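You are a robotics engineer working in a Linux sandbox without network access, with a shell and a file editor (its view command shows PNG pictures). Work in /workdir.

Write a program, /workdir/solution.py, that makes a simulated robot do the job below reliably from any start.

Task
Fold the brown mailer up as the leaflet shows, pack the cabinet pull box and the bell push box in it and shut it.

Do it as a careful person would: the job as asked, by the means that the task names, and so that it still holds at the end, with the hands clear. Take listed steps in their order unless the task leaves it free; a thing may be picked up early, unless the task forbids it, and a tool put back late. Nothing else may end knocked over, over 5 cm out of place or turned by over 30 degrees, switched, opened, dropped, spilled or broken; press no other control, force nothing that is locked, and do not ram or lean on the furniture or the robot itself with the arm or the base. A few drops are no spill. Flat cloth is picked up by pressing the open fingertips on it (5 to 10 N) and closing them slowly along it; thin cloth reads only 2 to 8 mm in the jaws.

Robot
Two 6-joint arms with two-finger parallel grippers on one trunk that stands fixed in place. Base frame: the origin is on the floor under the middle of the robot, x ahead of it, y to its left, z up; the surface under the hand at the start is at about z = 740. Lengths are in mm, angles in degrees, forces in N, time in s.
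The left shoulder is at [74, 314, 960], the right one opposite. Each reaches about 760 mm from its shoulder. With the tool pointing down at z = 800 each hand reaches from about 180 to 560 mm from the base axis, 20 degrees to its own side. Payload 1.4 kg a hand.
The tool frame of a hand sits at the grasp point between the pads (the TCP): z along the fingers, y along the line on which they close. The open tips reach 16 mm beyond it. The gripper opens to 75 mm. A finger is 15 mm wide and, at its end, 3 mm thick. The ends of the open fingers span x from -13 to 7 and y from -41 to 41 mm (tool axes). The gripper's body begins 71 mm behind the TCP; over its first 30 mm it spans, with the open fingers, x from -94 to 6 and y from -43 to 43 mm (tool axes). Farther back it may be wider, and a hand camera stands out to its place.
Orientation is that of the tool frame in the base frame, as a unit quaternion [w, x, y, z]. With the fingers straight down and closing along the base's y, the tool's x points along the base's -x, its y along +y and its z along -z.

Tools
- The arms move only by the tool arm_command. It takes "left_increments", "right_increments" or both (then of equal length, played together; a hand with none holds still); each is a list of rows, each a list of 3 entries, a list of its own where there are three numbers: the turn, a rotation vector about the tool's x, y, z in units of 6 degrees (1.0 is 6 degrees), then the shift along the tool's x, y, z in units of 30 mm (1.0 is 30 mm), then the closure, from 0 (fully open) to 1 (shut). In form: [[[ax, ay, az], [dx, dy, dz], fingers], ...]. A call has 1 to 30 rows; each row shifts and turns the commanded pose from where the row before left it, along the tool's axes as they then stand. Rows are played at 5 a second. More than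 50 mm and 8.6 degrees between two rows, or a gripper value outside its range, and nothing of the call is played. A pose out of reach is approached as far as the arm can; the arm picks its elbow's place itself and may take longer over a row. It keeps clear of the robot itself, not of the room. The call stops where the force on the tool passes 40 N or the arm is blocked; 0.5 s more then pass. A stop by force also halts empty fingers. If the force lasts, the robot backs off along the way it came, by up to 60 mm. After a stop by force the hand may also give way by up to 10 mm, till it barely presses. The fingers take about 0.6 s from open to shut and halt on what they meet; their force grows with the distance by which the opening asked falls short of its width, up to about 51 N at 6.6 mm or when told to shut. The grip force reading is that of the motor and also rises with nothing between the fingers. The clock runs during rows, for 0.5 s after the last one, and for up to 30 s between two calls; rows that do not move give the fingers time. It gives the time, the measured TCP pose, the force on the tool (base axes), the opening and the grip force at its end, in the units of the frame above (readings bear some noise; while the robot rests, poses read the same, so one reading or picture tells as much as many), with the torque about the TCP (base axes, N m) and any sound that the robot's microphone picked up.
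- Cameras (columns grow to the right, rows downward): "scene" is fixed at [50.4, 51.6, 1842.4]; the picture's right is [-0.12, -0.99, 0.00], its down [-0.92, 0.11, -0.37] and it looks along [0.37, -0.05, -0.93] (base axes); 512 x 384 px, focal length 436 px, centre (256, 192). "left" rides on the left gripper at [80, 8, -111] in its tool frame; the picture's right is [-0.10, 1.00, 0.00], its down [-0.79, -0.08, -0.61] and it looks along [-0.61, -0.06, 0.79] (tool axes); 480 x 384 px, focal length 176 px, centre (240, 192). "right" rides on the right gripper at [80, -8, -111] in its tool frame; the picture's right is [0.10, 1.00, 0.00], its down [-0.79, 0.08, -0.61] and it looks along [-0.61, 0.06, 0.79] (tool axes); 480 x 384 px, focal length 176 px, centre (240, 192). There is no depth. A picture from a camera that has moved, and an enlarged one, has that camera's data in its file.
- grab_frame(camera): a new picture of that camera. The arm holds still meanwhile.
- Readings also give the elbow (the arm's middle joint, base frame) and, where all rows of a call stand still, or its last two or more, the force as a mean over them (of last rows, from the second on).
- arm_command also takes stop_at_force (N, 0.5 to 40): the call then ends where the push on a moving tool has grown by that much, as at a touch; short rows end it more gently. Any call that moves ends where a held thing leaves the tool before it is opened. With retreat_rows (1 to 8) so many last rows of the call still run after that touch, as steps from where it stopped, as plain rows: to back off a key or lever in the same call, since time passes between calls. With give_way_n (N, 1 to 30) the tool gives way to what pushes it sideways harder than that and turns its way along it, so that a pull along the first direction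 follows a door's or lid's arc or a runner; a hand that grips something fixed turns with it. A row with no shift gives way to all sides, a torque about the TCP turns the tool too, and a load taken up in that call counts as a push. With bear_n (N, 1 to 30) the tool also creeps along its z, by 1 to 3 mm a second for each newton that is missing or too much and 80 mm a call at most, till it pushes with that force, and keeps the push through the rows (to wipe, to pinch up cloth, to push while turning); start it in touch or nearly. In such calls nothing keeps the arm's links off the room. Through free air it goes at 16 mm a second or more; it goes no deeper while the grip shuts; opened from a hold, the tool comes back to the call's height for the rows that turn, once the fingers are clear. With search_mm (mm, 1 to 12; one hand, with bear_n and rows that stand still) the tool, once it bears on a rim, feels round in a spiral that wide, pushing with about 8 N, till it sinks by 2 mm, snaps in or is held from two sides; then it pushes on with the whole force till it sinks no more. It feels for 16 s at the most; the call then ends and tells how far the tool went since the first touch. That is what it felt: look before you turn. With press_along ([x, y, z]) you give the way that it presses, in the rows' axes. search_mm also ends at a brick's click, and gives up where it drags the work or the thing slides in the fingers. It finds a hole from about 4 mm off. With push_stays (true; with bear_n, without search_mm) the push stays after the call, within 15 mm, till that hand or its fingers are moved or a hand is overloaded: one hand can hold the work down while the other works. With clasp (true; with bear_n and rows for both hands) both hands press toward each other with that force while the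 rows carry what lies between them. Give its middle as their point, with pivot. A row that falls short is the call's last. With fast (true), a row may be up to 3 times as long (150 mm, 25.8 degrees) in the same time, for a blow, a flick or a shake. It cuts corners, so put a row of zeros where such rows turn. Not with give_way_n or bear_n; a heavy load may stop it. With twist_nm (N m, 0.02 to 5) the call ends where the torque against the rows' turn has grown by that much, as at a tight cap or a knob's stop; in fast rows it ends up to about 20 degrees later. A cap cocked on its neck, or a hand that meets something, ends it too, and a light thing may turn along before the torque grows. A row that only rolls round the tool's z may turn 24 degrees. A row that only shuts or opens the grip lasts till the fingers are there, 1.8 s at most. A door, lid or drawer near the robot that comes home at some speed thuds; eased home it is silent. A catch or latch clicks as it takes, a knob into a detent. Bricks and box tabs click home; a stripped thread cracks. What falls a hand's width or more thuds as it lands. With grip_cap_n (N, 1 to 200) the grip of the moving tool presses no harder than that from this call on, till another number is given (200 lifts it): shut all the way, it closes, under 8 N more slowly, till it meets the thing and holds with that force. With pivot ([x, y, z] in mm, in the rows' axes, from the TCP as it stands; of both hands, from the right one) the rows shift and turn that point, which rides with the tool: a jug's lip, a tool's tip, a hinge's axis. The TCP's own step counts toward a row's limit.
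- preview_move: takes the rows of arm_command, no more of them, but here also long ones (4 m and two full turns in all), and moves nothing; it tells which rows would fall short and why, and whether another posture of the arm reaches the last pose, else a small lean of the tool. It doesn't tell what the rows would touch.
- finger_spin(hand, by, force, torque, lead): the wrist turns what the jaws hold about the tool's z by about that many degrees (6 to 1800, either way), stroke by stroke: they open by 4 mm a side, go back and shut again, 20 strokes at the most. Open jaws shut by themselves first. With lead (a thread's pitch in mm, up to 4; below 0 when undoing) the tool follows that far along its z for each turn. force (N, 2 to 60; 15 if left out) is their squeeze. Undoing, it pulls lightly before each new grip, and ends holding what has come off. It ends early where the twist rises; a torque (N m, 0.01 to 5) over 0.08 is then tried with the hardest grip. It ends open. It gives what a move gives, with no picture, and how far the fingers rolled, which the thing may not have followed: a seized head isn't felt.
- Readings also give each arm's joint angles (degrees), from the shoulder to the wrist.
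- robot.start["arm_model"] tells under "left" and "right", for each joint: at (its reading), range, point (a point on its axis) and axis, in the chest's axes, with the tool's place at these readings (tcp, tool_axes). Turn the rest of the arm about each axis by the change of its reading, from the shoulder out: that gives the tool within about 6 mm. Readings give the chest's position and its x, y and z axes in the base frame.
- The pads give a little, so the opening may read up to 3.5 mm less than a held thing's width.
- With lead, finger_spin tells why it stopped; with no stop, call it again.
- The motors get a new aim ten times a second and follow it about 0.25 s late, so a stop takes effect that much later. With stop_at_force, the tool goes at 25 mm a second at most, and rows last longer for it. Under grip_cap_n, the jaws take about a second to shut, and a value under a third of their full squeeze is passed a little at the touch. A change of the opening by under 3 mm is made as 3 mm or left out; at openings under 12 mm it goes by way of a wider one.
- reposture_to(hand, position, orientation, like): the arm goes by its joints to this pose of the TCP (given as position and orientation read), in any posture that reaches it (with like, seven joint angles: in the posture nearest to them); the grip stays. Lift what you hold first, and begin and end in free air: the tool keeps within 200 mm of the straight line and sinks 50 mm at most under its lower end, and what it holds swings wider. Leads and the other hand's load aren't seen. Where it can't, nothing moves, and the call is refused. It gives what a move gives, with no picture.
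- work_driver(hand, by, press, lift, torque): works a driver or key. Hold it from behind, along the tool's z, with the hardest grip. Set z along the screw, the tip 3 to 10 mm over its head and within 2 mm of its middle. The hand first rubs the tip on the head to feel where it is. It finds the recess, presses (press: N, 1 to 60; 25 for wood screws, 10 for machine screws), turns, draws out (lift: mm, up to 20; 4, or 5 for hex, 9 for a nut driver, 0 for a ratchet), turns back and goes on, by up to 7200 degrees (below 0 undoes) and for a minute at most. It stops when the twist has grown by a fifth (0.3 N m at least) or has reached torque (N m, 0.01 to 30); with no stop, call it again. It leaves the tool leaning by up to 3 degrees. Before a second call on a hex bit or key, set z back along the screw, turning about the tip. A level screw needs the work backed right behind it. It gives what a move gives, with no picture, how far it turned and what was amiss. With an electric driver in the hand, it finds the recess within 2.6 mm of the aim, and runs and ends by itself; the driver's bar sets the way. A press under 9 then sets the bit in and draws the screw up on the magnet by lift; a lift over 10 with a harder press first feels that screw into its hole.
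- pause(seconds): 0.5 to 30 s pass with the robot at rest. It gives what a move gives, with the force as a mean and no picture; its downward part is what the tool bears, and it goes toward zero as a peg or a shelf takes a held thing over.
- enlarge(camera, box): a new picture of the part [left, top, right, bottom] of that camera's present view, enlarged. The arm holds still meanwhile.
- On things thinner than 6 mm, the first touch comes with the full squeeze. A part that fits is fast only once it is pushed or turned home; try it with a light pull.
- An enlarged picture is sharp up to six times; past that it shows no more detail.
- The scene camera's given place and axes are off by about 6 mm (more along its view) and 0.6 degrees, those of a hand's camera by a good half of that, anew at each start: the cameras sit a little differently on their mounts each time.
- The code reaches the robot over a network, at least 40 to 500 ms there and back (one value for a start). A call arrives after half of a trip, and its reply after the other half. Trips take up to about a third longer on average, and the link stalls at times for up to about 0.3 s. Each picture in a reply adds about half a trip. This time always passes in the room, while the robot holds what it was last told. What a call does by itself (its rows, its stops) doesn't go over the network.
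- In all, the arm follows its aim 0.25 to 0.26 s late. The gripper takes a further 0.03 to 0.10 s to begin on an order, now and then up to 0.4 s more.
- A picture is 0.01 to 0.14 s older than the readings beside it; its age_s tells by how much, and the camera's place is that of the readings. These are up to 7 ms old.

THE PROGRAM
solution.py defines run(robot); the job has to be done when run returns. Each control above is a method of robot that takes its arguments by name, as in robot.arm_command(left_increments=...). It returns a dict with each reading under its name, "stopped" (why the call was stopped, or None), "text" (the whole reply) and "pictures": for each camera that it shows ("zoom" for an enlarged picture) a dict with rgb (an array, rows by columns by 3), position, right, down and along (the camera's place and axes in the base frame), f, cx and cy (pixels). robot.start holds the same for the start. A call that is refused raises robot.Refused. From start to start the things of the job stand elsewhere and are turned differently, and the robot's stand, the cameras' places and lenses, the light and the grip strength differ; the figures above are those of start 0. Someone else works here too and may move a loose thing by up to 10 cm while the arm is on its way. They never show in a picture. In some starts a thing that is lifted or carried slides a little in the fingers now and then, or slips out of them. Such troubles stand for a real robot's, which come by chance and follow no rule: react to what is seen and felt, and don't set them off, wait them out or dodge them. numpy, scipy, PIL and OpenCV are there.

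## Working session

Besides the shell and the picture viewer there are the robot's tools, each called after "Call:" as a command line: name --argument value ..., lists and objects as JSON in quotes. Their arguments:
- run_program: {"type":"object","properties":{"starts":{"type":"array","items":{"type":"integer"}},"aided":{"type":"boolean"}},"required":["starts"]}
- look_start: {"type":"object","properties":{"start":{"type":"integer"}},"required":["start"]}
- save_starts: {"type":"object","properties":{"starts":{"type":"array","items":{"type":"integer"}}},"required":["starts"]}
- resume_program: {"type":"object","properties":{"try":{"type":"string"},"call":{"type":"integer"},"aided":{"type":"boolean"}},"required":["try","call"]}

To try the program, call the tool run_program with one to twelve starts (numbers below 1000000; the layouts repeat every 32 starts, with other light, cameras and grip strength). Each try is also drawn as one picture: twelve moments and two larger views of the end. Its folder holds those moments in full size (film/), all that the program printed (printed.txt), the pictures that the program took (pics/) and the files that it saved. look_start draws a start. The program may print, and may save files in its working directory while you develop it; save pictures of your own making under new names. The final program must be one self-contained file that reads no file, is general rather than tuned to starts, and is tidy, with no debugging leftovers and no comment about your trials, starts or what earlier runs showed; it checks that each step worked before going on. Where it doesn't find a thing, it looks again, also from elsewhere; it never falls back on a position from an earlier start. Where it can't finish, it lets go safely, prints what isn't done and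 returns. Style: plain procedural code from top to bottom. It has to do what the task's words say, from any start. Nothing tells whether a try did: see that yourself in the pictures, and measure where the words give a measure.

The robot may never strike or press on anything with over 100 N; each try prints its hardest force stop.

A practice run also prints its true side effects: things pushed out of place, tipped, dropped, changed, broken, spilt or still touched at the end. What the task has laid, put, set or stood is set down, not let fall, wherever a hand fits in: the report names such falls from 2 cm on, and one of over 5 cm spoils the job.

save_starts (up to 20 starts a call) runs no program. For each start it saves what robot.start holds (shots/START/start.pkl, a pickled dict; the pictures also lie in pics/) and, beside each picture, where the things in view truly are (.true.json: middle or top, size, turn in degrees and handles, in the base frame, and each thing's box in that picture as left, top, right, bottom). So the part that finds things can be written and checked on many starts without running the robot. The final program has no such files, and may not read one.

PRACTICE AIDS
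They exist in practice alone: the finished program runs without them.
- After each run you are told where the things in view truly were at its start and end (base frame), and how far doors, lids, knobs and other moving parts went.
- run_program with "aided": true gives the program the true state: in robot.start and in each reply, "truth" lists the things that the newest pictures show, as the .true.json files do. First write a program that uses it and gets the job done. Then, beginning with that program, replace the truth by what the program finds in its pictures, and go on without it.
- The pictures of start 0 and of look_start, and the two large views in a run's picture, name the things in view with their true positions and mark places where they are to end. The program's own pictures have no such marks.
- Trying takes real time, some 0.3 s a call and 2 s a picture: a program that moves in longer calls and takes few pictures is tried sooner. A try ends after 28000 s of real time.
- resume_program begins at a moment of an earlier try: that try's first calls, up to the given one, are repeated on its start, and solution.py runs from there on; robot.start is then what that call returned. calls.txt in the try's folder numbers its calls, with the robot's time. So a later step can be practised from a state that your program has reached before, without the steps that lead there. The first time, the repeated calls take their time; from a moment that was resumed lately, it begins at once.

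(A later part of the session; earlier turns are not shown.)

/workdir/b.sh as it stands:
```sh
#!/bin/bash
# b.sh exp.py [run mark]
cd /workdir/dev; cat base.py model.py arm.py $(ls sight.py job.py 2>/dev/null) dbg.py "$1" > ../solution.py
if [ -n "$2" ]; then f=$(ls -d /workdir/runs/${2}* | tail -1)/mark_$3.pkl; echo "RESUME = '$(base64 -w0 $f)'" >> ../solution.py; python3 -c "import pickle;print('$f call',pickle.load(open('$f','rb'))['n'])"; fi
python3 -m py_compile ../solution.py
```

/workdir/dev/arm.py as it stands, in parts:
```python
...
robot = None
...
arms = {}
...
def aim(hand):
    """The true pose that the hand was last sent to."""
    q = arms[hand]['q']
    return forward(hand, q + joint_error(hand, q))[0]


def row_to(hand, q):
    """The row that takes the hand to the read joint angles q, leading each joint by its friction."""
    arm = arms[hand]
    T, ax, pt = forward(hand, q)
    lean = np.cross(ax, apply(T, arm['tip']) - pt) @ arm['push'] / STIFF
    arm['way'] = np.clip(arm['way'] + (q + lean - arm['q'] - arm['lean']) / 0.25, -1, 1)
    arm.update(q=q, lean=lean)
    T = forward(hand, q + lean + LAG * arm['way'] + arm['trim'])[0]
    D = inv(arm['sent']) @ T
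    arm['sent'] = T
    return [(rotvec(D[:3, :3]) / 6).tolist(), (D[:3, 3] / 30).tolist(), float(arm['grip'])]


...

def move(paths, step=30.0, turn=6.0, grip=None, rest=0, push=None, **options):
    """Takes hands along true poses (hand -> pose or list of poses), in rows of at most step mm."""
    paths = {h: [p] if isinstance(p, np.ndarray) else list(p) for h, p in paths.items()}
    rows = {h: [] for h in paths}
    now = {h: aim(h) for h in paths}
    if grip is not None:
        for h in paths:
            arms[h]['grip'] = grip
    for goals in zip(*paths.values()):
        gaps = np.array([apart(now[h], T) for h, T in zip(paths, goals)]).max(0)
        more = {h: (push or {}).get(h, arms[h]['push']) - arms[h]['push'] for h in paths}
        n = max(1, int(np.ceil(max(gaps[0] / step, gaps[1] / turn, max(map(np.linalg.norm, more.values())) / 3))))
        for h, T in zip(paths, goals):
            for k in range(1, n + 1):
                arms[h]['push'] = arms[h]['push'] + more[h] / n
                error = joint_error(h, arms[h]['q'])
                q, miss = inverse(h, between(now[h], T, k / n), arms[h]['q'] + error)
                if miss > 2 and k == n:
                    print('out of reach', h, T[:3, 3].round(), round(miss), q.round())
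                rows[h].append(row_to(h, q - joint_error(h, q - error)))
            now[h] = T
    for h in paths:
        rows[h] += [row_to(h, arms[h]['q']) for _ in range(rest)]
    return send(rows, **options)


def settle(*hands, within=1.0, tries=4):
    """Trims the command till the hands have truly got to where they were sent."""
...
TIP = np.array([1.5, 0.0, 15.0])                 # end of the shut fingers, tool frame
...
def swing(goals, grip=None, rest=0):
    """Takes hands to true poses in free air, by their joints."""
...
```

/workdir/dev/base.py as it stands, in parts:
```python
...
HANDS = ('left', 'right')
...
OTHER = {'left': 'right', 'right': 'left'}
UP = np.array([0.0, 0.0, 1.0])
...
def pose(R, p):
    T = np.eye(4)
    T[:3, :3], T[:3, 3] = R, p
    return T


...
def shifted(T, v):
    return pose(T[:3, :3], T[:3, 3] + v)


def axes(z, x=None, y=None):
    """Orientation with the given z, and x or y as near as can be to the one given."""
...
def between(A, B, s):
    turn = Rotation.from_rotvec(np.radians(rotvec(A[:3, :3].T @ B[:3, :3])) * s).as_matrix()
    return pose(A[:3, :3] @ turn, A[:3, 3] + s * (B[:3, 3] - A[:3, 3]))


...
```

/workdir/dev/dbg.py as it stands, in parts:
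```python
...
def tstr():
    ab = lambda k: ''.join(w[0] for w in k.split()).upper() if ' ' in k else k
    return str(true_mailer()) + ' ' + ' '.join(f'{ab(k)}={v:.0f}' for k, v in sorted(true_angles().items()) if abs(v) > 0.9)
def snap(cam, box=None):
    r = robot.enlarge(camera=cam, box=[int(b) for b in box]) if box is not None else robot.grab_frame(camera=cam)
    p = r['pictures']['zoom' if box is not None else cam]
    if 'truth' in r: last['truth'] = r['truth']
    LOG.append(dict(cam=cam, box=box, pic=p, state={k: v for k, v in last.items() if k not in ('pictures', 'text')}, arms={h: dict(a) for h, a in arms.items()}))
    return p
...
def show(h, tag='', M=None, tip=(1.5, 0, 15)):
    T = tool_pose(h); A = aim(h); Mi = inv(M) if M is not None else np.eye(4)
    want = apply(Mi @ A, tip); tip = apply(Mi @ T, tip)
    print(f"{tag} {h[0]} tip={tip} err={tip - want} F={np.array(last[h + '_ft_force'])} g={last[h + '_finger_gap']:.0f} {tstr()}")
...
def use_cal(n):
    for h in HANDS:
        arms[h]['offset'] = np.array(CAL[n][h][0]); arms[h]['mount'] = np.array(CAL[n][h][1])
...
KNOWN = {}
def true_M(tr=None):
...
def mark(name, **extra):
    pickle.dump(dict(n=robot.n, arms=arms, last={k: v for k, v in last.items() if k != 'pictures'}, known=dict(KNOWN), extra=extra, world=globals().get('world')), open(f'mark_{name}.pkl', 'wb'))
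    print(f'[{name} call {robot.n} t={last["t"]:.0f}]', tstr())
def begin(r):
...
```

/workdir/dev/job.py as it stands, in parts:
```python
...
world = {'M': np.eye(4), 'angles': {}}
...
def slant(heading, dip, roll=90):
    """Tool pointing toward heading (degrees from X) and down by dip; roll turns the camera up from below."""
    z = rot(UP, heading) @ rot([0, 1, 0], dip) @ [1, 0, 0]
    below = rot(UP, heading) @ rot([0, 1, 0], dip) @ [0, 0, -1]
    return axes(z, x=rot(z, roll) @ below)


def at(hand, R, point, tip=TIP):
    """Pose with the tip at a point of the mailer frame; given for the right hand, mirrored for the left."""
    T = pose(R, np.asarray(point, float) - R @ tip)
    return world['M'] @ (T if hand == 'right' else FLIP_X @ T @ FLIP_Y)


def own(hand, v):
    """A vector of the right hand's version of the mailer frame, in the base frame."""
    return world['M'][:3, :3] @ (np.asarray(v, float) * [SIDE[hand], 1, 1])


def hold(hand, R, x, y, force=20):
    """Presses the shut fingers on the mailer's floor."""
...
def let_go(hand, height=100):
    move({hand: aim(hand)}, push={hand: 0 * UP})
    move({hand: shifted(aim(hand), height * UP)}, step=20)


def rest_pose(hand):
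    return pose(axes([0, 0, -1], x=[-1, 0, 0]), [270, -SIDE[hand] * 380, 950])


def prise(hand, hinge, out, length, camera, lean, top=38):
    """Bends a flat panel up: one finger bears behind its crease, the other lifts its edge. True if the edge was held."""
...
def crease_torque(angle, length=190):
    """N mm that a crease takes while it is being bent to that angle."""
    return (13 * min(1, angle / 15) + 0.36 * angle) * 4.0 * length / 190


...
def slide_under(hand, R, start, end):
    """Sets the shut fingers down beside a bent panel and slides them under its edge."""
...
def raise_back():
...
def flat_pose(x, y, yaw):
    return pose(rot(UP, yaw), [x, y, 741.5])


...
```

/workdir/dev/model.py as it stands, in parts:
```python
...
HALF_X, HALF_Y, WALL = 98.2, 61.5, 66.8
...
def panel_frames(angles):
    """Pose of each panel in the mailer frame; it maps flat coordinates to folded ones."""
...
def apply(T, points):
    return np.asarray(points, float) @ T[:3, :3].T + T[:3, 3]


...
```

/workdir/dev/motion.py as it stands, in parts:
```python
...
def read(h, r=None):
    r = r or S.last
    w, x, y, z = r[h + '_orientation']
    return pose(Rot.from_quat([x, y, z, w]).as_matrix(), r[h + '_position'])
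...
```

Call:
resume_program --try "029_start27" --call 104 --aided true

```text
start 27: the program ran to its end; ended at 252 s after 33 calls; force stops 0; side effects: none; picture: runs/030_start27/film.png
truly, at the start (base frame, mm): brown mailer middle [400.0, 18.0, 741.0], turned -85.0 degrees; cabinet pull box middle [483.0, 303.0, 750.0], turned 154.0 degrees; brown mailer inside top [404.0, 18.0, 743.0], turned -85.0 degrees; bell push box middle [556.0, -218.0, 750.0], turned -144.0 degrees; brown mailer left inner wall middle [384.0, 223.0, 741.0], turned to 0.0 degrees (shut 90.0, open 0.0); brown mailer right inner wall middle [417.0, -186.0, 741.0], turned to 0.0 degrees (shut 90.0, open 0.0); brown mailer left wall top middle [387.0, 186.0, 741.0], turned to 0.0 degrees (shut 90.0, open 0.0); brown mailer right wall top middle [414.0, -150.0, 741.0], turned to 0.0 degrees (shut 90.0, open 0.0); leaflet middle [755.0, -404.0, 873.0], turned -91.0 degrees; brown mailer left outer wall middle [390.0, 150.0, 741.0], turned to 0.0 degrees (shut 90.0, open 0.0); brown mailer right front ear middle [317.0, -112.0, 741.0], turned to -0.0 degrees (shut 90.0, open 0.0)
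truly, at the end (base frame, mm): brown mailer middle [431.0, 106.0, 741.0], turned -56.0 degrees; cabinet pull box middle [403.0, 520.0, 750.0], turned -180.0 degrees; brown mailer inside top [434.0, 108.0, 743.0], turned -56.0 degrees; bell push box middle [556.0, -218.0, 750.0], turned -144.0 degrees; brown mailer left inner wall middle [317.0, 277.0, 743.0], turned to 0.0 degrees (shut 90.0, open 0.0); brown mailer left lid wing middle [456.0, 258.0, 861.0], turned to -1.3 degrees (shut 90.0, open 0.0); brown mailer left wall top middle [337.0, 247.0, 742.0], turned to 0.0 degrees (shut 90.0, open 0.0); brown mailer left back ear middle [423.0, 248.0, 772.0], turned to -1.2 degrees (shut 90.0, open 0.0); brown mailer left outer wall middle [358.0, 216.0, 742.0], turned to 0.6 degrees (shut 90.0, open 0.0); brown mailer left front ear middle [303.0, 168.0, 772.0], turned to -1.4 degrees (shut 90.0, open 0.0); brown mailer tuck flap middle [544.0, 181.0, 945.0], turned to 0.3 degrees (shut 90.0, open 0.0); brown mailer lid middle [518.0, 164.0, 861.0], turned to -0.8 degrees (shut 90.0, open 0.0); brown mailer back wall middle [491.0, 147.0, 773.0], turned to 70.5 degrees (shut 90.0, open 0.0); brown mailer front wall middle [371.0, 66.0, 773.0], turned to 72.3 degrees (shut 90.0, open 0.0); brown mailer right front ear middle [439.0, -36.0, 772.0], turned to -1.4 degrees (shut 90.0, open 0.0); brown mailer right lid wing middle [580.0, 71.0, 861.0], turned to -0.8 degrees (shut 90.0, open 0.0)
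truly, parts that move: brown mailer left inner wall turns from 90 (shut) to 0 (open) degrees: 0 at the start, 0 to 0 on the way, 0 at the end; brown mailer right inner wall turns from 90 (shut) to 0 (open) degrees: 0 at the start, 0 to 0 on the way, -0 at the end; brown mailer left wall top turns from 90 (shut) to 0 (open) degrees: 0 at the start, 0 to 0 on the way, 0 at the end; brown mailer right wall top turns from 90 (shut) to 0 (open) degrees: 0 at the start, 0 to 0 on the way, 0 at the end; brown mailer left outer wall turns from 90 (shut) to 0 (open) degrees: 0 at the start, 0 to 0.9 on the way, 0.6 at the end; brown mailer right front ear turns from 90 (shut) to 0 (open) degrees: -0 at the start, -10.3 to 5.2 on the way, -1.4 at the end; brown mailer left front ear turns from 90 (shut) to 0 (open) degrees: -0 at the start, -10.3 to -0 on the way, -1.4 at the end; brown mailer right outer wall turns from 90 (shut) to 0 (open) degrees: 0 at the start, 0 to 0.1 on the way, 0 at the end
in l tip=[-116.6  193.4   12.1] err=[-6.2  1.4 -1.4] F=[ 4.   7.4 -0.6] g=28 418,107,741,-59,0 front=73 LFE=-2 LW=18 RFE=-2
pinch l tip=[-112.6  192.8   10.9] err=[-2.2  0.8 -2.5] F=[5.1 6.4 0.5] g=2 418,106,741,-59,0 front=73 LFE=-1 LW=28 RFE=-1
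15 l tip=[-113.4  184.7   38.7] err=[-2.5  0.4 -7.1] F=[ 6.1  5.2 -4.2] g=2 418,106,741,-58,0 back=10 front=73 LFE=-1 LW=26 lid=5 RFE=-1
31 l tip=[-114.1  170.    68.1] err=[-2.6  2.5 -8.7] F=[ 5.8  2.9 -4.1] g=2 418,106,741,-58,0 back=23 front=73 LFE=-1 LW=24 lid=8 RFE=-1
47 l tip=[-114.9  147.7   94.7] err=[-2.4  3.7 -6.9] F=[ 5.6  3.1 -2.4] g=2 418,106,741,-58,0 back=38 front=73 LFE=-1 LW=20 lid=8 RFE=-1
63 l tip=[-115.1  120.5  114.1] err=[-1.8  5.1 -4.9] F=[4.1 5.3 0.3] g=2 418,106,741,-58,0 back=53 front=73 LW=14 lid=10 RFE=-1
79 l tip=[-115.7   90.5  126.9] err=[-1.7  5.2 -1.4] F=[3.7 2.3 0.3] g=2 418,106,741,-58,0 back=69 front=73 LW=3 lid=10 RFE=-1
95 l tip=[-115.3   60.2  131.4] err=[-1.6  6.1  1.1] F=[1.5 0.9 1.9] g=2 418,106,741,-58,0 back=84 front=73 LW=-7 lid=9 RFE=-1 RW=-4
alone l tip=[-118.3   58.6  128.1] err=[-4.6  4.6 -2.2] F=[ 0.  -0.5  9.8] g=2 417,106,743,-59,1 back=84 LW=-8 lid=10 RFE=-1
110 l tip=[-113.5   26.4  126.6] err=[-0.9  1.4  1.1] F=[-0.2  1.3  2.9] g=2 410,102,741,-63,0 LFE=-1 LW=-13 lid=8 RFE=-1
125 l tip=[-111.5  -11.3  114.5] err=[-0.3 -7.8  0.7] F=[0.3 3.3 4.7] g=2 411,98,741,-62,0 LFE=-1 LW=-22 lid=2 RFE=-1
137 l tip=[-108.9  -34.3   99. ] err=[  1.  -10.1  -0.5] F=[-0.5  1.6  6. ] g=2 414,96,741,-62,0 LFE=-1 LW=-28 RFE=-1
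148 l tip=[-105.   -46.6   87.3] err=[ 3.8 -5.8  4.8] F=[0.9 3.3 5.2] g=2 417,92,742,-63,0 front=72 LBE=-5 LFE=-1 LW=-32 lid=9 RFE=-1
back l tip=[-113.6   90.4  129.5] err=[0.3 3.1 1.5] F=[ 0.7 -0.9 -0.3] g=2 431,106,742,-56,0 back=79 LBE=-1 RFE=-1
see 431,106,741,-56,0 back=70 front=72 LBE=-1 LFE=-1 LW=-1 RFE=-1
[back call 137 t=252] 431,106,741,-56,0 back=70 front=72 LBE=-1 LFE=-1 LW=-1 RFE=-1
```

```bash
cd /workdir
python3 - <<'EOF'
s=open('dev/arm.py').read()
s=s.replace('''def move(paths, step=30.0, turn=6.0, grip=None, rest=0, push=None, **options):''','''def move(paths, step=30.0, turn=6.0, grip=None, rest=0, push=None, gap=None, **options):''')
s=s.replace('''        for h, T in zip(paths, goals):
            for k in range(1, n + 1):
''','''        for h, T in zip(paths, goals):
            for k in range(1, n + 1):
                if gap is not None:
                    arms[h]['grip'] += (1 - gap / 75 - arms[h]['grip']) / (n + 1 - k)
''')
s=s.replace("float(arm['grip'])]","float(np.clip(arm['grip'], 0, 1))]")
open('dev/arm.py','w').write(s)
EOF
cat >> dev/job.py <<'EOF'


def front_grip(hand, lift=0):
    F = panel_frames({'front': world['angles']['front']})['front']
    return at(hand, F[:3, :3] @ axes([0, 1, 0], x=[1, 0, 0]), apply(F, [48, -HALF_Y - 44 - lift, 0]))


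def shift_mailer(goal, hand='right'):
    """Takes the mailer by its front wall and slides it to a pose."""
    arms[hand]['tip'] = TIP
    swing({hand: front_grip(hand, 70)}, grip=0.45)
    move({hand: front_grip(hand)}, step=15, rest=1)
    settle(hand)
    move({hand: aim(hand)}, grip=1, rest=4, grip_cap_n=200); show(hand, 'pinch', world['M'])
    M, way = world['M'], []
    for s in np.linspace(0, 1, 5)[1:]:
        world['M'] = between(M, goal, s)
        way.append(front_grip(hand))
    move({hand: way}, step=15, turn=4, rest=1)
    move({hand: aim(hand)}, grip=0.5, rest=2)
    move({hand: front_grip(hand, 80)}, step=20)


def fold_ear(hand, wall):
    """Sweeps an ear round till it nearly lies against its wall, so that it springs back square."""
    sy = 1 if wall == 'back' else -1
    def spot(e, reach=40, up=0):
        F = panel_frames({wall: world['angles'][wall], f'right {wall} ear': e})[f'right {wall} ear']
        R = slant(np.interp(e, [40, 130], [180, 120]), np.interp(e, [40, 130], [45, 62])) if sy > 0 else slant(135, 65)
        return at(hand, R, apply(F, [94.9 + reach, sy * (HALF_Y + 30), -5]) + up * UP), own(hand, F[:3, 2])
    arms[hand]['tip'] = TIP
    swing({hand: shifted(spot(-25, 75, 30)[0], (0 if sy > 0 else 50) * UP)}, grip=1)
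    move({hand: spot(-25)[0]}, step=15)
    for e in range(0, 166, 33):
        move({hand: [spot(e - 16)[0], spot(e)[0]]}, step=10, turn=5, push={hand: spot(e)[1] * crease_torque(e, 60) / 40})
        if e > 90: show(hand, str(e), world['M'])
    move({hand: [spot(130)[0], spot(100)[0], spot(70)[0]]}, step=12, push={hand: 0 * UP})
    move({hand: spot(70, 40, 70)[0]}, step=20)


def roll_side(hand):
    """Lifts a side, rolls it over the ears between the open fingers and squeezes it home."""
    slide_under(hand, slant(180, 33), (254, -15), (222, -15))
    for outer, curl, reach, dip in ((20, 13, 52, 33), (45, 19, 50, 33), (70, 26, 48, 35), (90, 32, 46, 42), (90, 45, 46, 50),
                                    (90, 60, 46, 62), (90, 75, 44, 75), (90, 83, 42, 83), (90, 90, 42, 90)):
        F = panel_frames({'right outer': outer, 'right top': curl, 'right inner': curl})['right inner']
        tip = apply(F, [172 + reach, -15, -3])
        gap = 0 if outer < 60 else min(75, (100 - tip[0]) / np.sin(np.radians(dip))) if outer == 90 else 75
        R = slant(180, dip)
        upper = np.array([1.5, np.sign(R[2, 1] - R[0, 1]) * gap / 2, 15])
        push = own(hand, F[:3, 2]) * crease_torque(curl, 120) / reach * (curl < 50)
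        move({hand: at(hand, R, tip, upper)}, step=8, turn=3, gap=gap, push={hand: push}, rest=1)
        show(hand, f'{outer},{curl}', world['M'])
        if curl in (45, 75): snap(hand)
    move({hand: aim(hand)}, grip=1, rest=4); show(hand, 'squeeze', world['M'])
    move({hand: aim(hand)}, grip=0.65, rest=3); show(hand, 'open', world['M'])
    move({hand: shifted(aim(hand), 90 * UP)}, step=15)
EOF
cat > dev/e16.py <<'EOF'
def see(dry=None):
    swing({h:rest_pose(h) for h in HANDS}); snap('scene'); print('see',tstr())
    if not robot.dry: world['M']=true_M(); world['angles'].update(KNOWN)
    elif dry is not None: world['M']=dry
def run(r):
    S=begin(r); use_cal(27); C=flat_pose(400,10,-90); world['angles'].update(KNOWN)
    if STAGE<1:
        shift_mailer(C); see(C); mark('square')
    if STAGE<2:
        for h in ('right','left'):
            hold(OTHER[h],slant(180,72),15,-15,14)
            fold_ear(h,'front'); fold_ear(h,'back'); swing({h:rest_pose(h)}); let_go(OTHER[h]); see()
        mark('ears')
    h='right'
    if STAGE<3:
        for k in range(3):
            if prise(h,(172,0),(1,0),63.8,(0,-1),18,45) or robot.dry: break
        mark('prised')
    hold(OTHER[h],slant(180,72),15,-15,20); roll_side(h); swing({h:rest_pose(h)}); let_go(OTHER[h]); see(); mark('side')
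STAGE=0
EOF
./b.sh e16.py 030 back; python3 dry.py 27 | grep '!!\|ok\|reach\|drag\|\[.*call'
```

```text
/workdir/runs/030_start27/mark_back.pkl call 137
[square call 145 t=271] 431,106,741,-56,0 back=70 front=72 LBE=-1 LFE=-1 LW=-1 RFE=-1
  !! call 13 arms,plate,jl,jr [147.  15.  57.  28.]  
  !! call 41 arms,plate,jl,jr [152.  13.  26.  55.]  
[ears call 203 t=379] 431,106,741,-56,0 back=70 front=72 LBE=-1 LFE=-1 LW=-1 RFE=-1
[prised call 213 t=399] 431,106,741,-56,0 back=70 front=72 LBE=-1 LFE=-1 LW=-1 RFE=-1
[side call 239 t=450] 431,106,741,-56,0 back=70 front=72 LBE=-1 LFE=-1 LW=-1 RFE=-1
dry ok, t= 449.7
```

```bash
cd /workdir; ls
```

```text
__pycache__
b.sh
dev
dry.py
film.py
p.sh
pics
rect.py
runs
sheet.py
shots
solution.py
start0
t.py
tab.py
```

```bash
cd /workdir; cat dev/base.py; cat dev/model.py; cat dev/arm.py
```

```text
import numpy as np
import cv2
from scipy.ndimage import map_coordinates
from scipy.optimize import least_squares
from scipy.spatial.transform import Rotation

HANDS = ('left', 'right')
SIDE = {'left': -1, 'right': 1}          # sign of X in the mailer frame
OTHER = {'left': 'right', 'right': 'left'}
UP = np.array([0.0, 0.0, 1.0])


# ---------------------------------------------------------------- geometry
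def unit(v):
    v = np.asarray(v, float)
    return v / np.linalg.norm(v)


def pose(R, p):
    T = np.eye(4)
    T[:3, :3], T[:3, 3] = R, p
    return T


def inv(T):
    return pose(T[:3, :3].T, -T[:3, :3].T @ T[:3, 3])


def rot(axis, degrees):
    x, y, z = unit(axis)
    K = np.array([[0, -z, y], [z, 0, -x], [-y, x, 0]])
    a = np.radians(degrees)
    return np.eye(3) + np.sin(a) * K + (1 - np.cos(a)) * K @ K


def rotvec(R):
    return np.degrees(Rotation.from_matrix(R).as_rotvec())


def twist(d):
    """Pose from a shift (mm) and a rotation vector (degrees)."""
    return pose(Rotation.from_rotvec(np.radians(d[3:])).as_matrix(), d[:3])


def shifted(T, v):
    return pose(T[:3, :3], T[:3, 3] + v)


def axes(z, x=None, y=None):
    """Orientation with the given z, and x or y as near as can be to the one given."""
    z = unit(z)
    if x is not None:
        y = np.cross(z, x)
    x = unit(np.cross(y, z))
    return np.column_stack([x, np.cross(z, x), z])


def between(A, B, s):
    turn = Rotation.from_rotvec(np.radians(rotvec(A[:3, :3].T @ B[:3, :3])) * s).as_matrix()
    return pose(A[:3, :3] @ turn, A[:3, 3] + s * (B[:3, 3] - A[:3, 3]))


def apart(A, B):
    return np.linalg.norm(B[:3, 3] - A[:3, 3]), np.linalg.norm(rotvec(A[:3, :3].T @ B[:3, :3]))

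# ---------------------------------------------------------------- the mailer's shape
# Mailer frame: origin in the middle of the floor (mid thickness), X along its length,
# Y toward the lid, Z up.  Outlines are given for the flat blank.
CARD = 3.0
HALF_X, HALF_Y, WALL = 98.2, 61.5, 66.8


def mirrored(points, sx=1, sy=1):
    return [(sx * x, sy * y) for x, y in points]


def make_panels():
    """name -> (parent, point on the hinge, hinge axis, outline); positive angles fold up."""
    ear = [(94.9, 64.2), (148, 64.6), (151.6, 68), (151.6, 110), (126.7, 123.8), (94.9, 125.8)]
    wing = [(87.1, 130.2), (100, 133.5), (113, 141), (129, 158), (144.2, 181.3), (144.2, 220.2), (87.1, 240.5)]
    corner = [(59.1 + 23 * np.cos(a), 284.8 + 23 * np.sin(a)) for a in np.radians([0, 22, 45, 68, 90])]
    notch = [(10.5 * np.cos(a), -127.7 + 10.5 * np.sin(a)) for a in np.radians([180, 135, 90, 45, 0])]
    flap = [(82.1, 247.6)] + corner
    panels = {
        'floor': (None, (0, 0), (1, 0), [(-HALF_X, -HALF_Y), (HALF_X, -HALF_Y), (HALF_X, HALF_Y), (-HALF_X, HALF_Y)]),
        'front': ('floor', (0, -HALF_Y), (-1, 0), [(-94.9, -127.7)] + notch + [(94.9, -127.7), (94.9, -HALF_Y), (-94.9, -HALF_Y)]),
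        'back': ('floor', (0, HALF_Y), (1, 0), [(-94.9, HALF_Y), (94.9, HALF_Y), (94.9, 128.3), (-94.9, 128.3)]),
        'lid': ('back', (0, 128.3), (1, 0), [(-87.1, 128.3), (87.1, 128.3), (87.1, 247.6), (-87.1, 247.6)]),
        'flap': ('lid', (0, 247.6), (1, 0), flap + mirrored(flap, -1)[::-1]),
    }
    for side, s in (('left', -1), ('right', 1)):
        for name, parent, x, outline in (
                ('front ear', 'front', 94.9, mirrored(ear, 1, -1)[::-1]),
                ('back ear', 'back', 94.9, ear),
                ('wing', 'lid', 87.1, wing),
                ('outer', 'floor', HALF_X, [(HALF_X, -62.3), (165.2, -62.3), (165.2, 62.3), (HALF_X, 62.3)]),
                ('top', side + ' outer', 165.2, [(165.2, -59), (172, -58.7), (172, 58.7), (165.2, 59)]),
                ('inner', side + ' top', 172, [(172, -58.7), (235.8, -55.5), (235.8, 55.5), (172, 58.7)])):
            panels[side + ' ' + name] = (parent, (s * x, 0), (0, -s), mirrored(outline, s)[::s])
    return {k: (p, np.array([*at, 0.0]), np.array([*ax, 0.0]), np.array(o, float)) for k, (p, at, ax, o) in panels.items()}


PANELS = make_panels()
HINGES = [k for k in PANELS if k != 'floor']
SLOTS = [np.array([(x - 2.4, y - 12.8), (x - 2.4, y + 12.8), (x + 2.4, y + 12.8), (x + 2.4, y - 12.8)])
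         for x in (-91.2, 91.2) for y in (-32.1, 32.1)]


def panel_frames(angles):
    """Pose of each panel in the mailer frame; it maps flat coordinates to folded ones."""
    frames = {'floor': np.eye(4)}
    for name in HINGES:
        parent, at, axis, _ = PANELS[name]
        R = rot(axis, angles.get(name, 0.0))
        frames[name] = frames[parent] @ pose(R, at - R @ at)
    return frames


def inside(outline, xy):
    x, y = xy[..., 0, None], xy[..., 1, None]
    a, b = outline, np.roll(outline, -1, 0)
    crosses = (a[:, 1] > y) != (b[:, 1] > y)
    at = a[:, 0] + (y - a[:, 1]) * (b[:, 0] - a[:, 0]) / (b[:, 1] - a[:, 1] + 1e-12)
    return (crosses & (x < at)).sum(-1) % 2 == 1


def make_rim(spacing=5.0):
    """Points along all cut edges: panel number, flat place, outward normal."""
    names = list(PANELS)
    rim = []
    for k, name in enumerate(names):
        for outline in [PANELS[name][3]] + (SLOTS if name == 'floor' else []):
            for a, b in zip(outline, np.roll(outline, -1, 0)):
                length = np.linalg.norm(b - a)
                if length < 7:
                    continue
                n = max(1, int(length / spacing))
                t = (b - a) / length
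                for s in (np.arange(n) + 0.5) / n:
                    rim.append([k, *(a + s * (b - a)), 0, t[1], -t[0], 0])
    rim = np.array(rim)
    covered = lambda d: np.any([inside(PANELS[n][3], rim[:, 1:3] + d * rim[:, 4:6]) for n in names], 0)
    in_slot = np.any([inside(s, rim[:, 1:3] + 0.5 * rim[:, 4:6]) for s in SLOTS], 0)
    keep = ~covered(0.5) | in_slot
    return rim[keep, 0].astype(int), rim[keep, 1:4], rim[keep, 4:7], (covered(4.0) & ~in_slot)[keep]


RIM_PANEL, RIM_AT, RIM_OUT, RIM_SLIT = make_rim()


def camera_pose(pic):
    R = np.column_stack([pic['right'], pic['down'], pic['along']])
    return pose(Rotation.from_matrix(R).as_matrix(), pic['position'])


def apply(T, points):
    return np.asarray(points, float) @ T[:3, :3].T + T[:3, 3]


def to_pixels(pic, q):
    """Camera coordinates -> array column and row."""
    return q[..., :2] / np.maximum(q[..., 2:], 1.0) * pic['f'] + [pic['cx'] - 0.5, pic['cy'] - 0.5]


# ---------------------------------------------------------------- arms
JOINTS = [0, 1, 3, 4, 5, 6]                       # the third listed joint is a dummy
LAG = np.array([0.3, 1.0, 0.8, 0.65, 0.7, 0.6])   # degrees by which friction keeps a joint behind
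STIFF = np.radians([80, 80, 80, 10, 10, 10]) * 1000   # N mm per degree
BACKLASH = np.array([0, 0, 0, 0.24, 0.17, 0.15])
robot = None
last = {}                                         # newest readings
arms = {}


def forward(hand, q):
    """Tool pose, joint axes and joint points for the joint angles q."""
    arm = arms[hand]
    T, ax, pt = np.eye(4), [], []
    for a, p, turn in zip(arm['axis'], arm['point'], q - arm['at']):
        ax.append(T[:3, :3] @ a)
        pt.append(T[:3, :3] @ p + T[:3, 3])
        R = rot(a, turn)
        T = T @ pose(R, p - R @ p)
    return T @ arm['tool'], np.array(ax), np.array(pt)


def inverse(hand, T, q, limits=True):
    """Joint angles near q for the tool pose T, and by how much (mm) they miss it."""
    q = np.array(q, float)
    low, high = arms[hand]['range'].T
    for _ in range(40):
        P, ax, pt = forward(hand, q)
        e = np.r_[T[:3, 3] - P[:3, 3], 2.6 * rotvec(T[:3, :3] @ P[:3, :3].T)]
        if np.linalg.norm(e) < 0.02:
            break
        J = np.vstack([np.cross(ax, P[:3, 3] - pt).T, 149 * ax.T])
        step = np.degrees(np.linalg.solve(J.T @ J + 20 * np.eye(6), J.T @ e))
        q += step * min(1, 25 / np.abs(step).max())
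        if limits:
            q = np.clip(q, low, high)
    return q, np.linalg.norm(e)


def read_pose(hand):
    w, x, y, z = last[hand + '_orientation']
    return pose(Rotation.from_quat([x, y, z, w]).as_matrix(), last[hand + '_position'])


def read_joints(hand):
    return inverse(hand, read_pose(hand), np.array(last[hand + '_joint angles'])[JOINTS], False)[0]


def joint_error(hand, q, offset=None):
    """True minus read joint angles: the zero offsets, and the play taken up by the hand's weight."""
    T, ax, pt = forward(hand, q)
    weight = np.cross(T[:3, :3] @ [-35, 0, -90] + T[:3, 3] - pt, [0, 0, -0.007])
    play = BACKLASH * np.tanh((weight * ax).sum(1) / 0.1)
    return (arms[hand]['offset'] if offset is None else offset) + play


def tool_pose(hand):
    """Where the tool truly is."""
    q = read_joints(hand)
    return forward(hand, q + joint_error(hand, q))[0]


def connect(the_robot):
    global robot
    robot = the_robot
    last.update(robot.start)
    chest = np.array(last['chest position'])
    for hand in HANDS:
        m = robot.start['arm_model'][hand]
        arms[hand] = {k: np.array(m[k], float)[JOINTS] for k in ('axis', 'point', 'at', 'range')}
        arm = arms[hand]
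        arm['axis'] /= np.linalg.norm(arm['axis'], axis=1, keepdims=True)
        arm['point'] += chest
        arm['tool'] = pose(Rotation.from_matrix(np.array(m['tool_axes']).T).as_matrix(), m['tcp'] + chest)
        arm.update(offset=np.zeros(6), mount=np.zeros(6), grip=0.0, trim=np.zeros(6), way=np.zeros(6),
                   lean=np.zeros(6), push=np.zeros(3), tip=TIP)
        arm['sent'] = read_pose(hand)
        arm['q'] = read_joints(hand)


def aim(hand):
    """The true pose that the hand was last sent to."""
    q = arms[hand]['q']
    return forward(hand, q + joint_error(hand, q))[0]


def row_to(hand, q):
    """The row that takes the hand to the read joint angles q, leading each joint by its friction."""
    arm = arms[hand]
    T, ax, pt = forward(hand, q)
    lean = np.cross(ax, apply(T, arm['tip']) - pt) @ arm['push'] / STIFF
    arm['way'] = np.clip(arm['way'] + (q + lean - arm['q'] - arm['lean']) / 0.25, -1, 1)
    arm.update(q=q, lean=lean)
    T = forward(hand, q + lean + LAG * arm['way'] + arm['trim'])[0]
    D = inv(arm['sent']) @ T
    arm['sent'] = T
    return [(rotvec(D[:3, :3]) / 6).tolist(), (D[:3, 3] / 30).tolist(), float(np.clip(arm['grip'], 0, 1))]


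def send(rows, **options):
    """Plays the rows; false where the robot stopped or could not follow them."""
    count = len(next(iter(rows.values())))
    for i in range(0, count, 30):
        reply = robot.arm_command(**{h + '_increments': r[i:i + 30] for h, r in rows.items()}, **options)
        last.update(reply)
        remarks(reply)
        if reply['stopped'] or 'out of reach' in reply['text']:
            for hand in rows:
                relax(hand)
            return False
    return True


def relax(hand):
    """Makes the place where the hand is its commanded one."""
    T = read_pose(hand)
    arms[hand].update(sent=T, q=read_joints(hand), trim=np.zeros(6), way=np.zeros(6), lean=np.zeros(6), push=np.zeros(3))
    try:
        last.update(robot.reposture_to(hand=hand, position=last[hand + '_position'], orientation=last[hand + '_orientation']))
    except robot.Refused as why:
        print('  >> relax', why)


def move(paths, step=30.0, turn=6.0, grip=None, rest=0, push=None, gap=None, **options):
    """Takes hands along true poses (hand -> pose or list of poses), in rows of at most step mm."""
    paths = {h: [p] if isinstance(p, np.ndarray) else list(p) for h, p in paths.items()}
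    rows = {h: [] for h in paths}
    now = {h: aim(h) for h in paths}
    if grip is not None:
        for h in paths:
            arms[h]['grip'] = grip
    for goals in zip(*paths.values()):
        gaps = np.array([apart(now[h], T) for h, T in zip(paths, goals)]).max(0)
        more = {h: (push or {}).get(h, arms[h]['push']) - arms[h]['push'] for h in paths}
        n = max(1, int(np.ceil(max(gaps[0] / step, gaps[1] / turn, max(map(np.linalg.norm, more.values())) / 3))))
        for h, T in zip(paths, goals):
            for k in range(1, n + 1):
                if gap is not None:
                    arms[h]['grip'] += (1 - gap / 75 - arms[h]['grip']) / (n + 1 - k)
                arms[h]['push'] = arms[h]['push'] + more[h] / n
                error = joint_error(h, arms[h]['q'])
                q, miss = inverse(h, between(now[h], T, k / n), arms[h]['q'] + error)
                if miss > 2 and k == n:
                    print('out of reach', h, T[:3, 3].round(), round(miss), q.round())
                rows[h].append(row_to(h, q - joint_error(h, q - error)))
            now[h] = T
    for h in paths:
        rows[h] += [row_to(h, arms[h]['q']) for _ in range(rest)]
    return send(rows, **options)


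def settle(*hands, within=1.0, tries=4):
    """Trims the command till the hands have truly got to where they were sent."""
    for _ in range(tries):
        rows = {}
        for hand in hands:
            arm = arms[hand]
            if apart(aim(hand), tool_pose(hand))[0] > within:
                miss = arm['q'] - read_joints(hand)
                off = np.abs(miss) > 0.12
                back = off & (np.sign(miss) * arm['way'] < 0.9)
                arm['way'] = np.where(off, np.sign(miss), arm['way'])
                arm['trim'] = np.clip(arm['trim'] + np.where(off & ~back, miss, 0), -1.5, 1.5)
                rows[hand] = [row_to(hand, arm['q']) for _ in range(2)]
        if not rows:
            break
        send(rows)


TIP = np.array([1.5, 0.0, 15.0])                 # end of the shut fingers, tool frame


def tip_at(M, point, z, x=None, y=None, tip=TIP):
    """Tool pose with its tip at a point of the frame M, with axes given in that frame."""
    R = axes(z, x, y)
    return M @ pose(R, np.asarray(point, float) - R @ tip)


def posture(hand, T):
    """Joint angles for the tool pose T from the arm's nominal measures, and the degrees left to the nearest limit."""
    s = SIDE[hand]
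    wrist = T[:3, :3] @ [-44.3, 0, -166] + T[:3, 3] - [60, -300 * s, 960]
    yaw = np.degrees(np.arctan2(wrist[1], wrist[0]))
    R = rot(UP, -yaw) @ T[:3, :3]
    pitch = np.degrees(np.arctan2(R[0, 2], R[2, 2]))
    pitch += 360 * (pitch < -60)
    out = np.hypot(*wrist[:2]) - 20 - 74 * np.sin(np.radians(pitch))
    up = wrist[2] - 74 * np.cos(np.radians(pitch))
    span = np.hypot(out, up)
    bend = np.arccos(np.clip((span ** 2 - 264 ** 2 - 252.3 ** 2) / (2 * 264 * 252.3), -1, 1))
    shoulder = np.degrees(np.arctan2(out, up) - np.arctan2(252.3 * np.sin(bend), 264 + 252.3 * np.cos(bend)))
    elbow = np.degrees(bend) + 13.76
    q = np.array([s * yaw, shoulder, elbow, pitch - shoulder - elbow,
                  90 - s * np.degrees(np.arcsin(R[1, 2])), s * np.degrees(np.arctan2(R[1, 0], R[1, 1]))])
    low, high = arms[hand]['range'].T
    return q, min((q - low).min(), (high - q).min(), (512 - span) / 2)


def swing(goals, grip=None, rest=0):
    """Takes hands to true poses in free air, by their joints."""
    ends = {}
    for hand, T in goals.items():
        q = inverse(hand, T, posture(hand, T)[0])[0]
        ends[hand] = (arms[hand]['q'], q - joint_error(hand, q))
        if grip is not None:
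            arms[hand]['grip'] = grip
    n = 1
    for hand, (a, b) in ends.items():
        poses = [forward(hand, a + s * (b - a))[0] for s in np.linspace(0, 1, 9)]
        gaps = np.array([apart(A, B) for A, B in zip(poses, poses[1:])]).max(0) * 8
        n = max(n, int(np.ceil(max(gaps[0] / 32, gaps[1] / 5.5))))
    shares = list(np.arange(1, n + 1) / n) + [1] * rest
    return send({hand: [row_to(hand, a + s * (b - a)) for s in shares] for hand, (a, b) in ends.items()})
```

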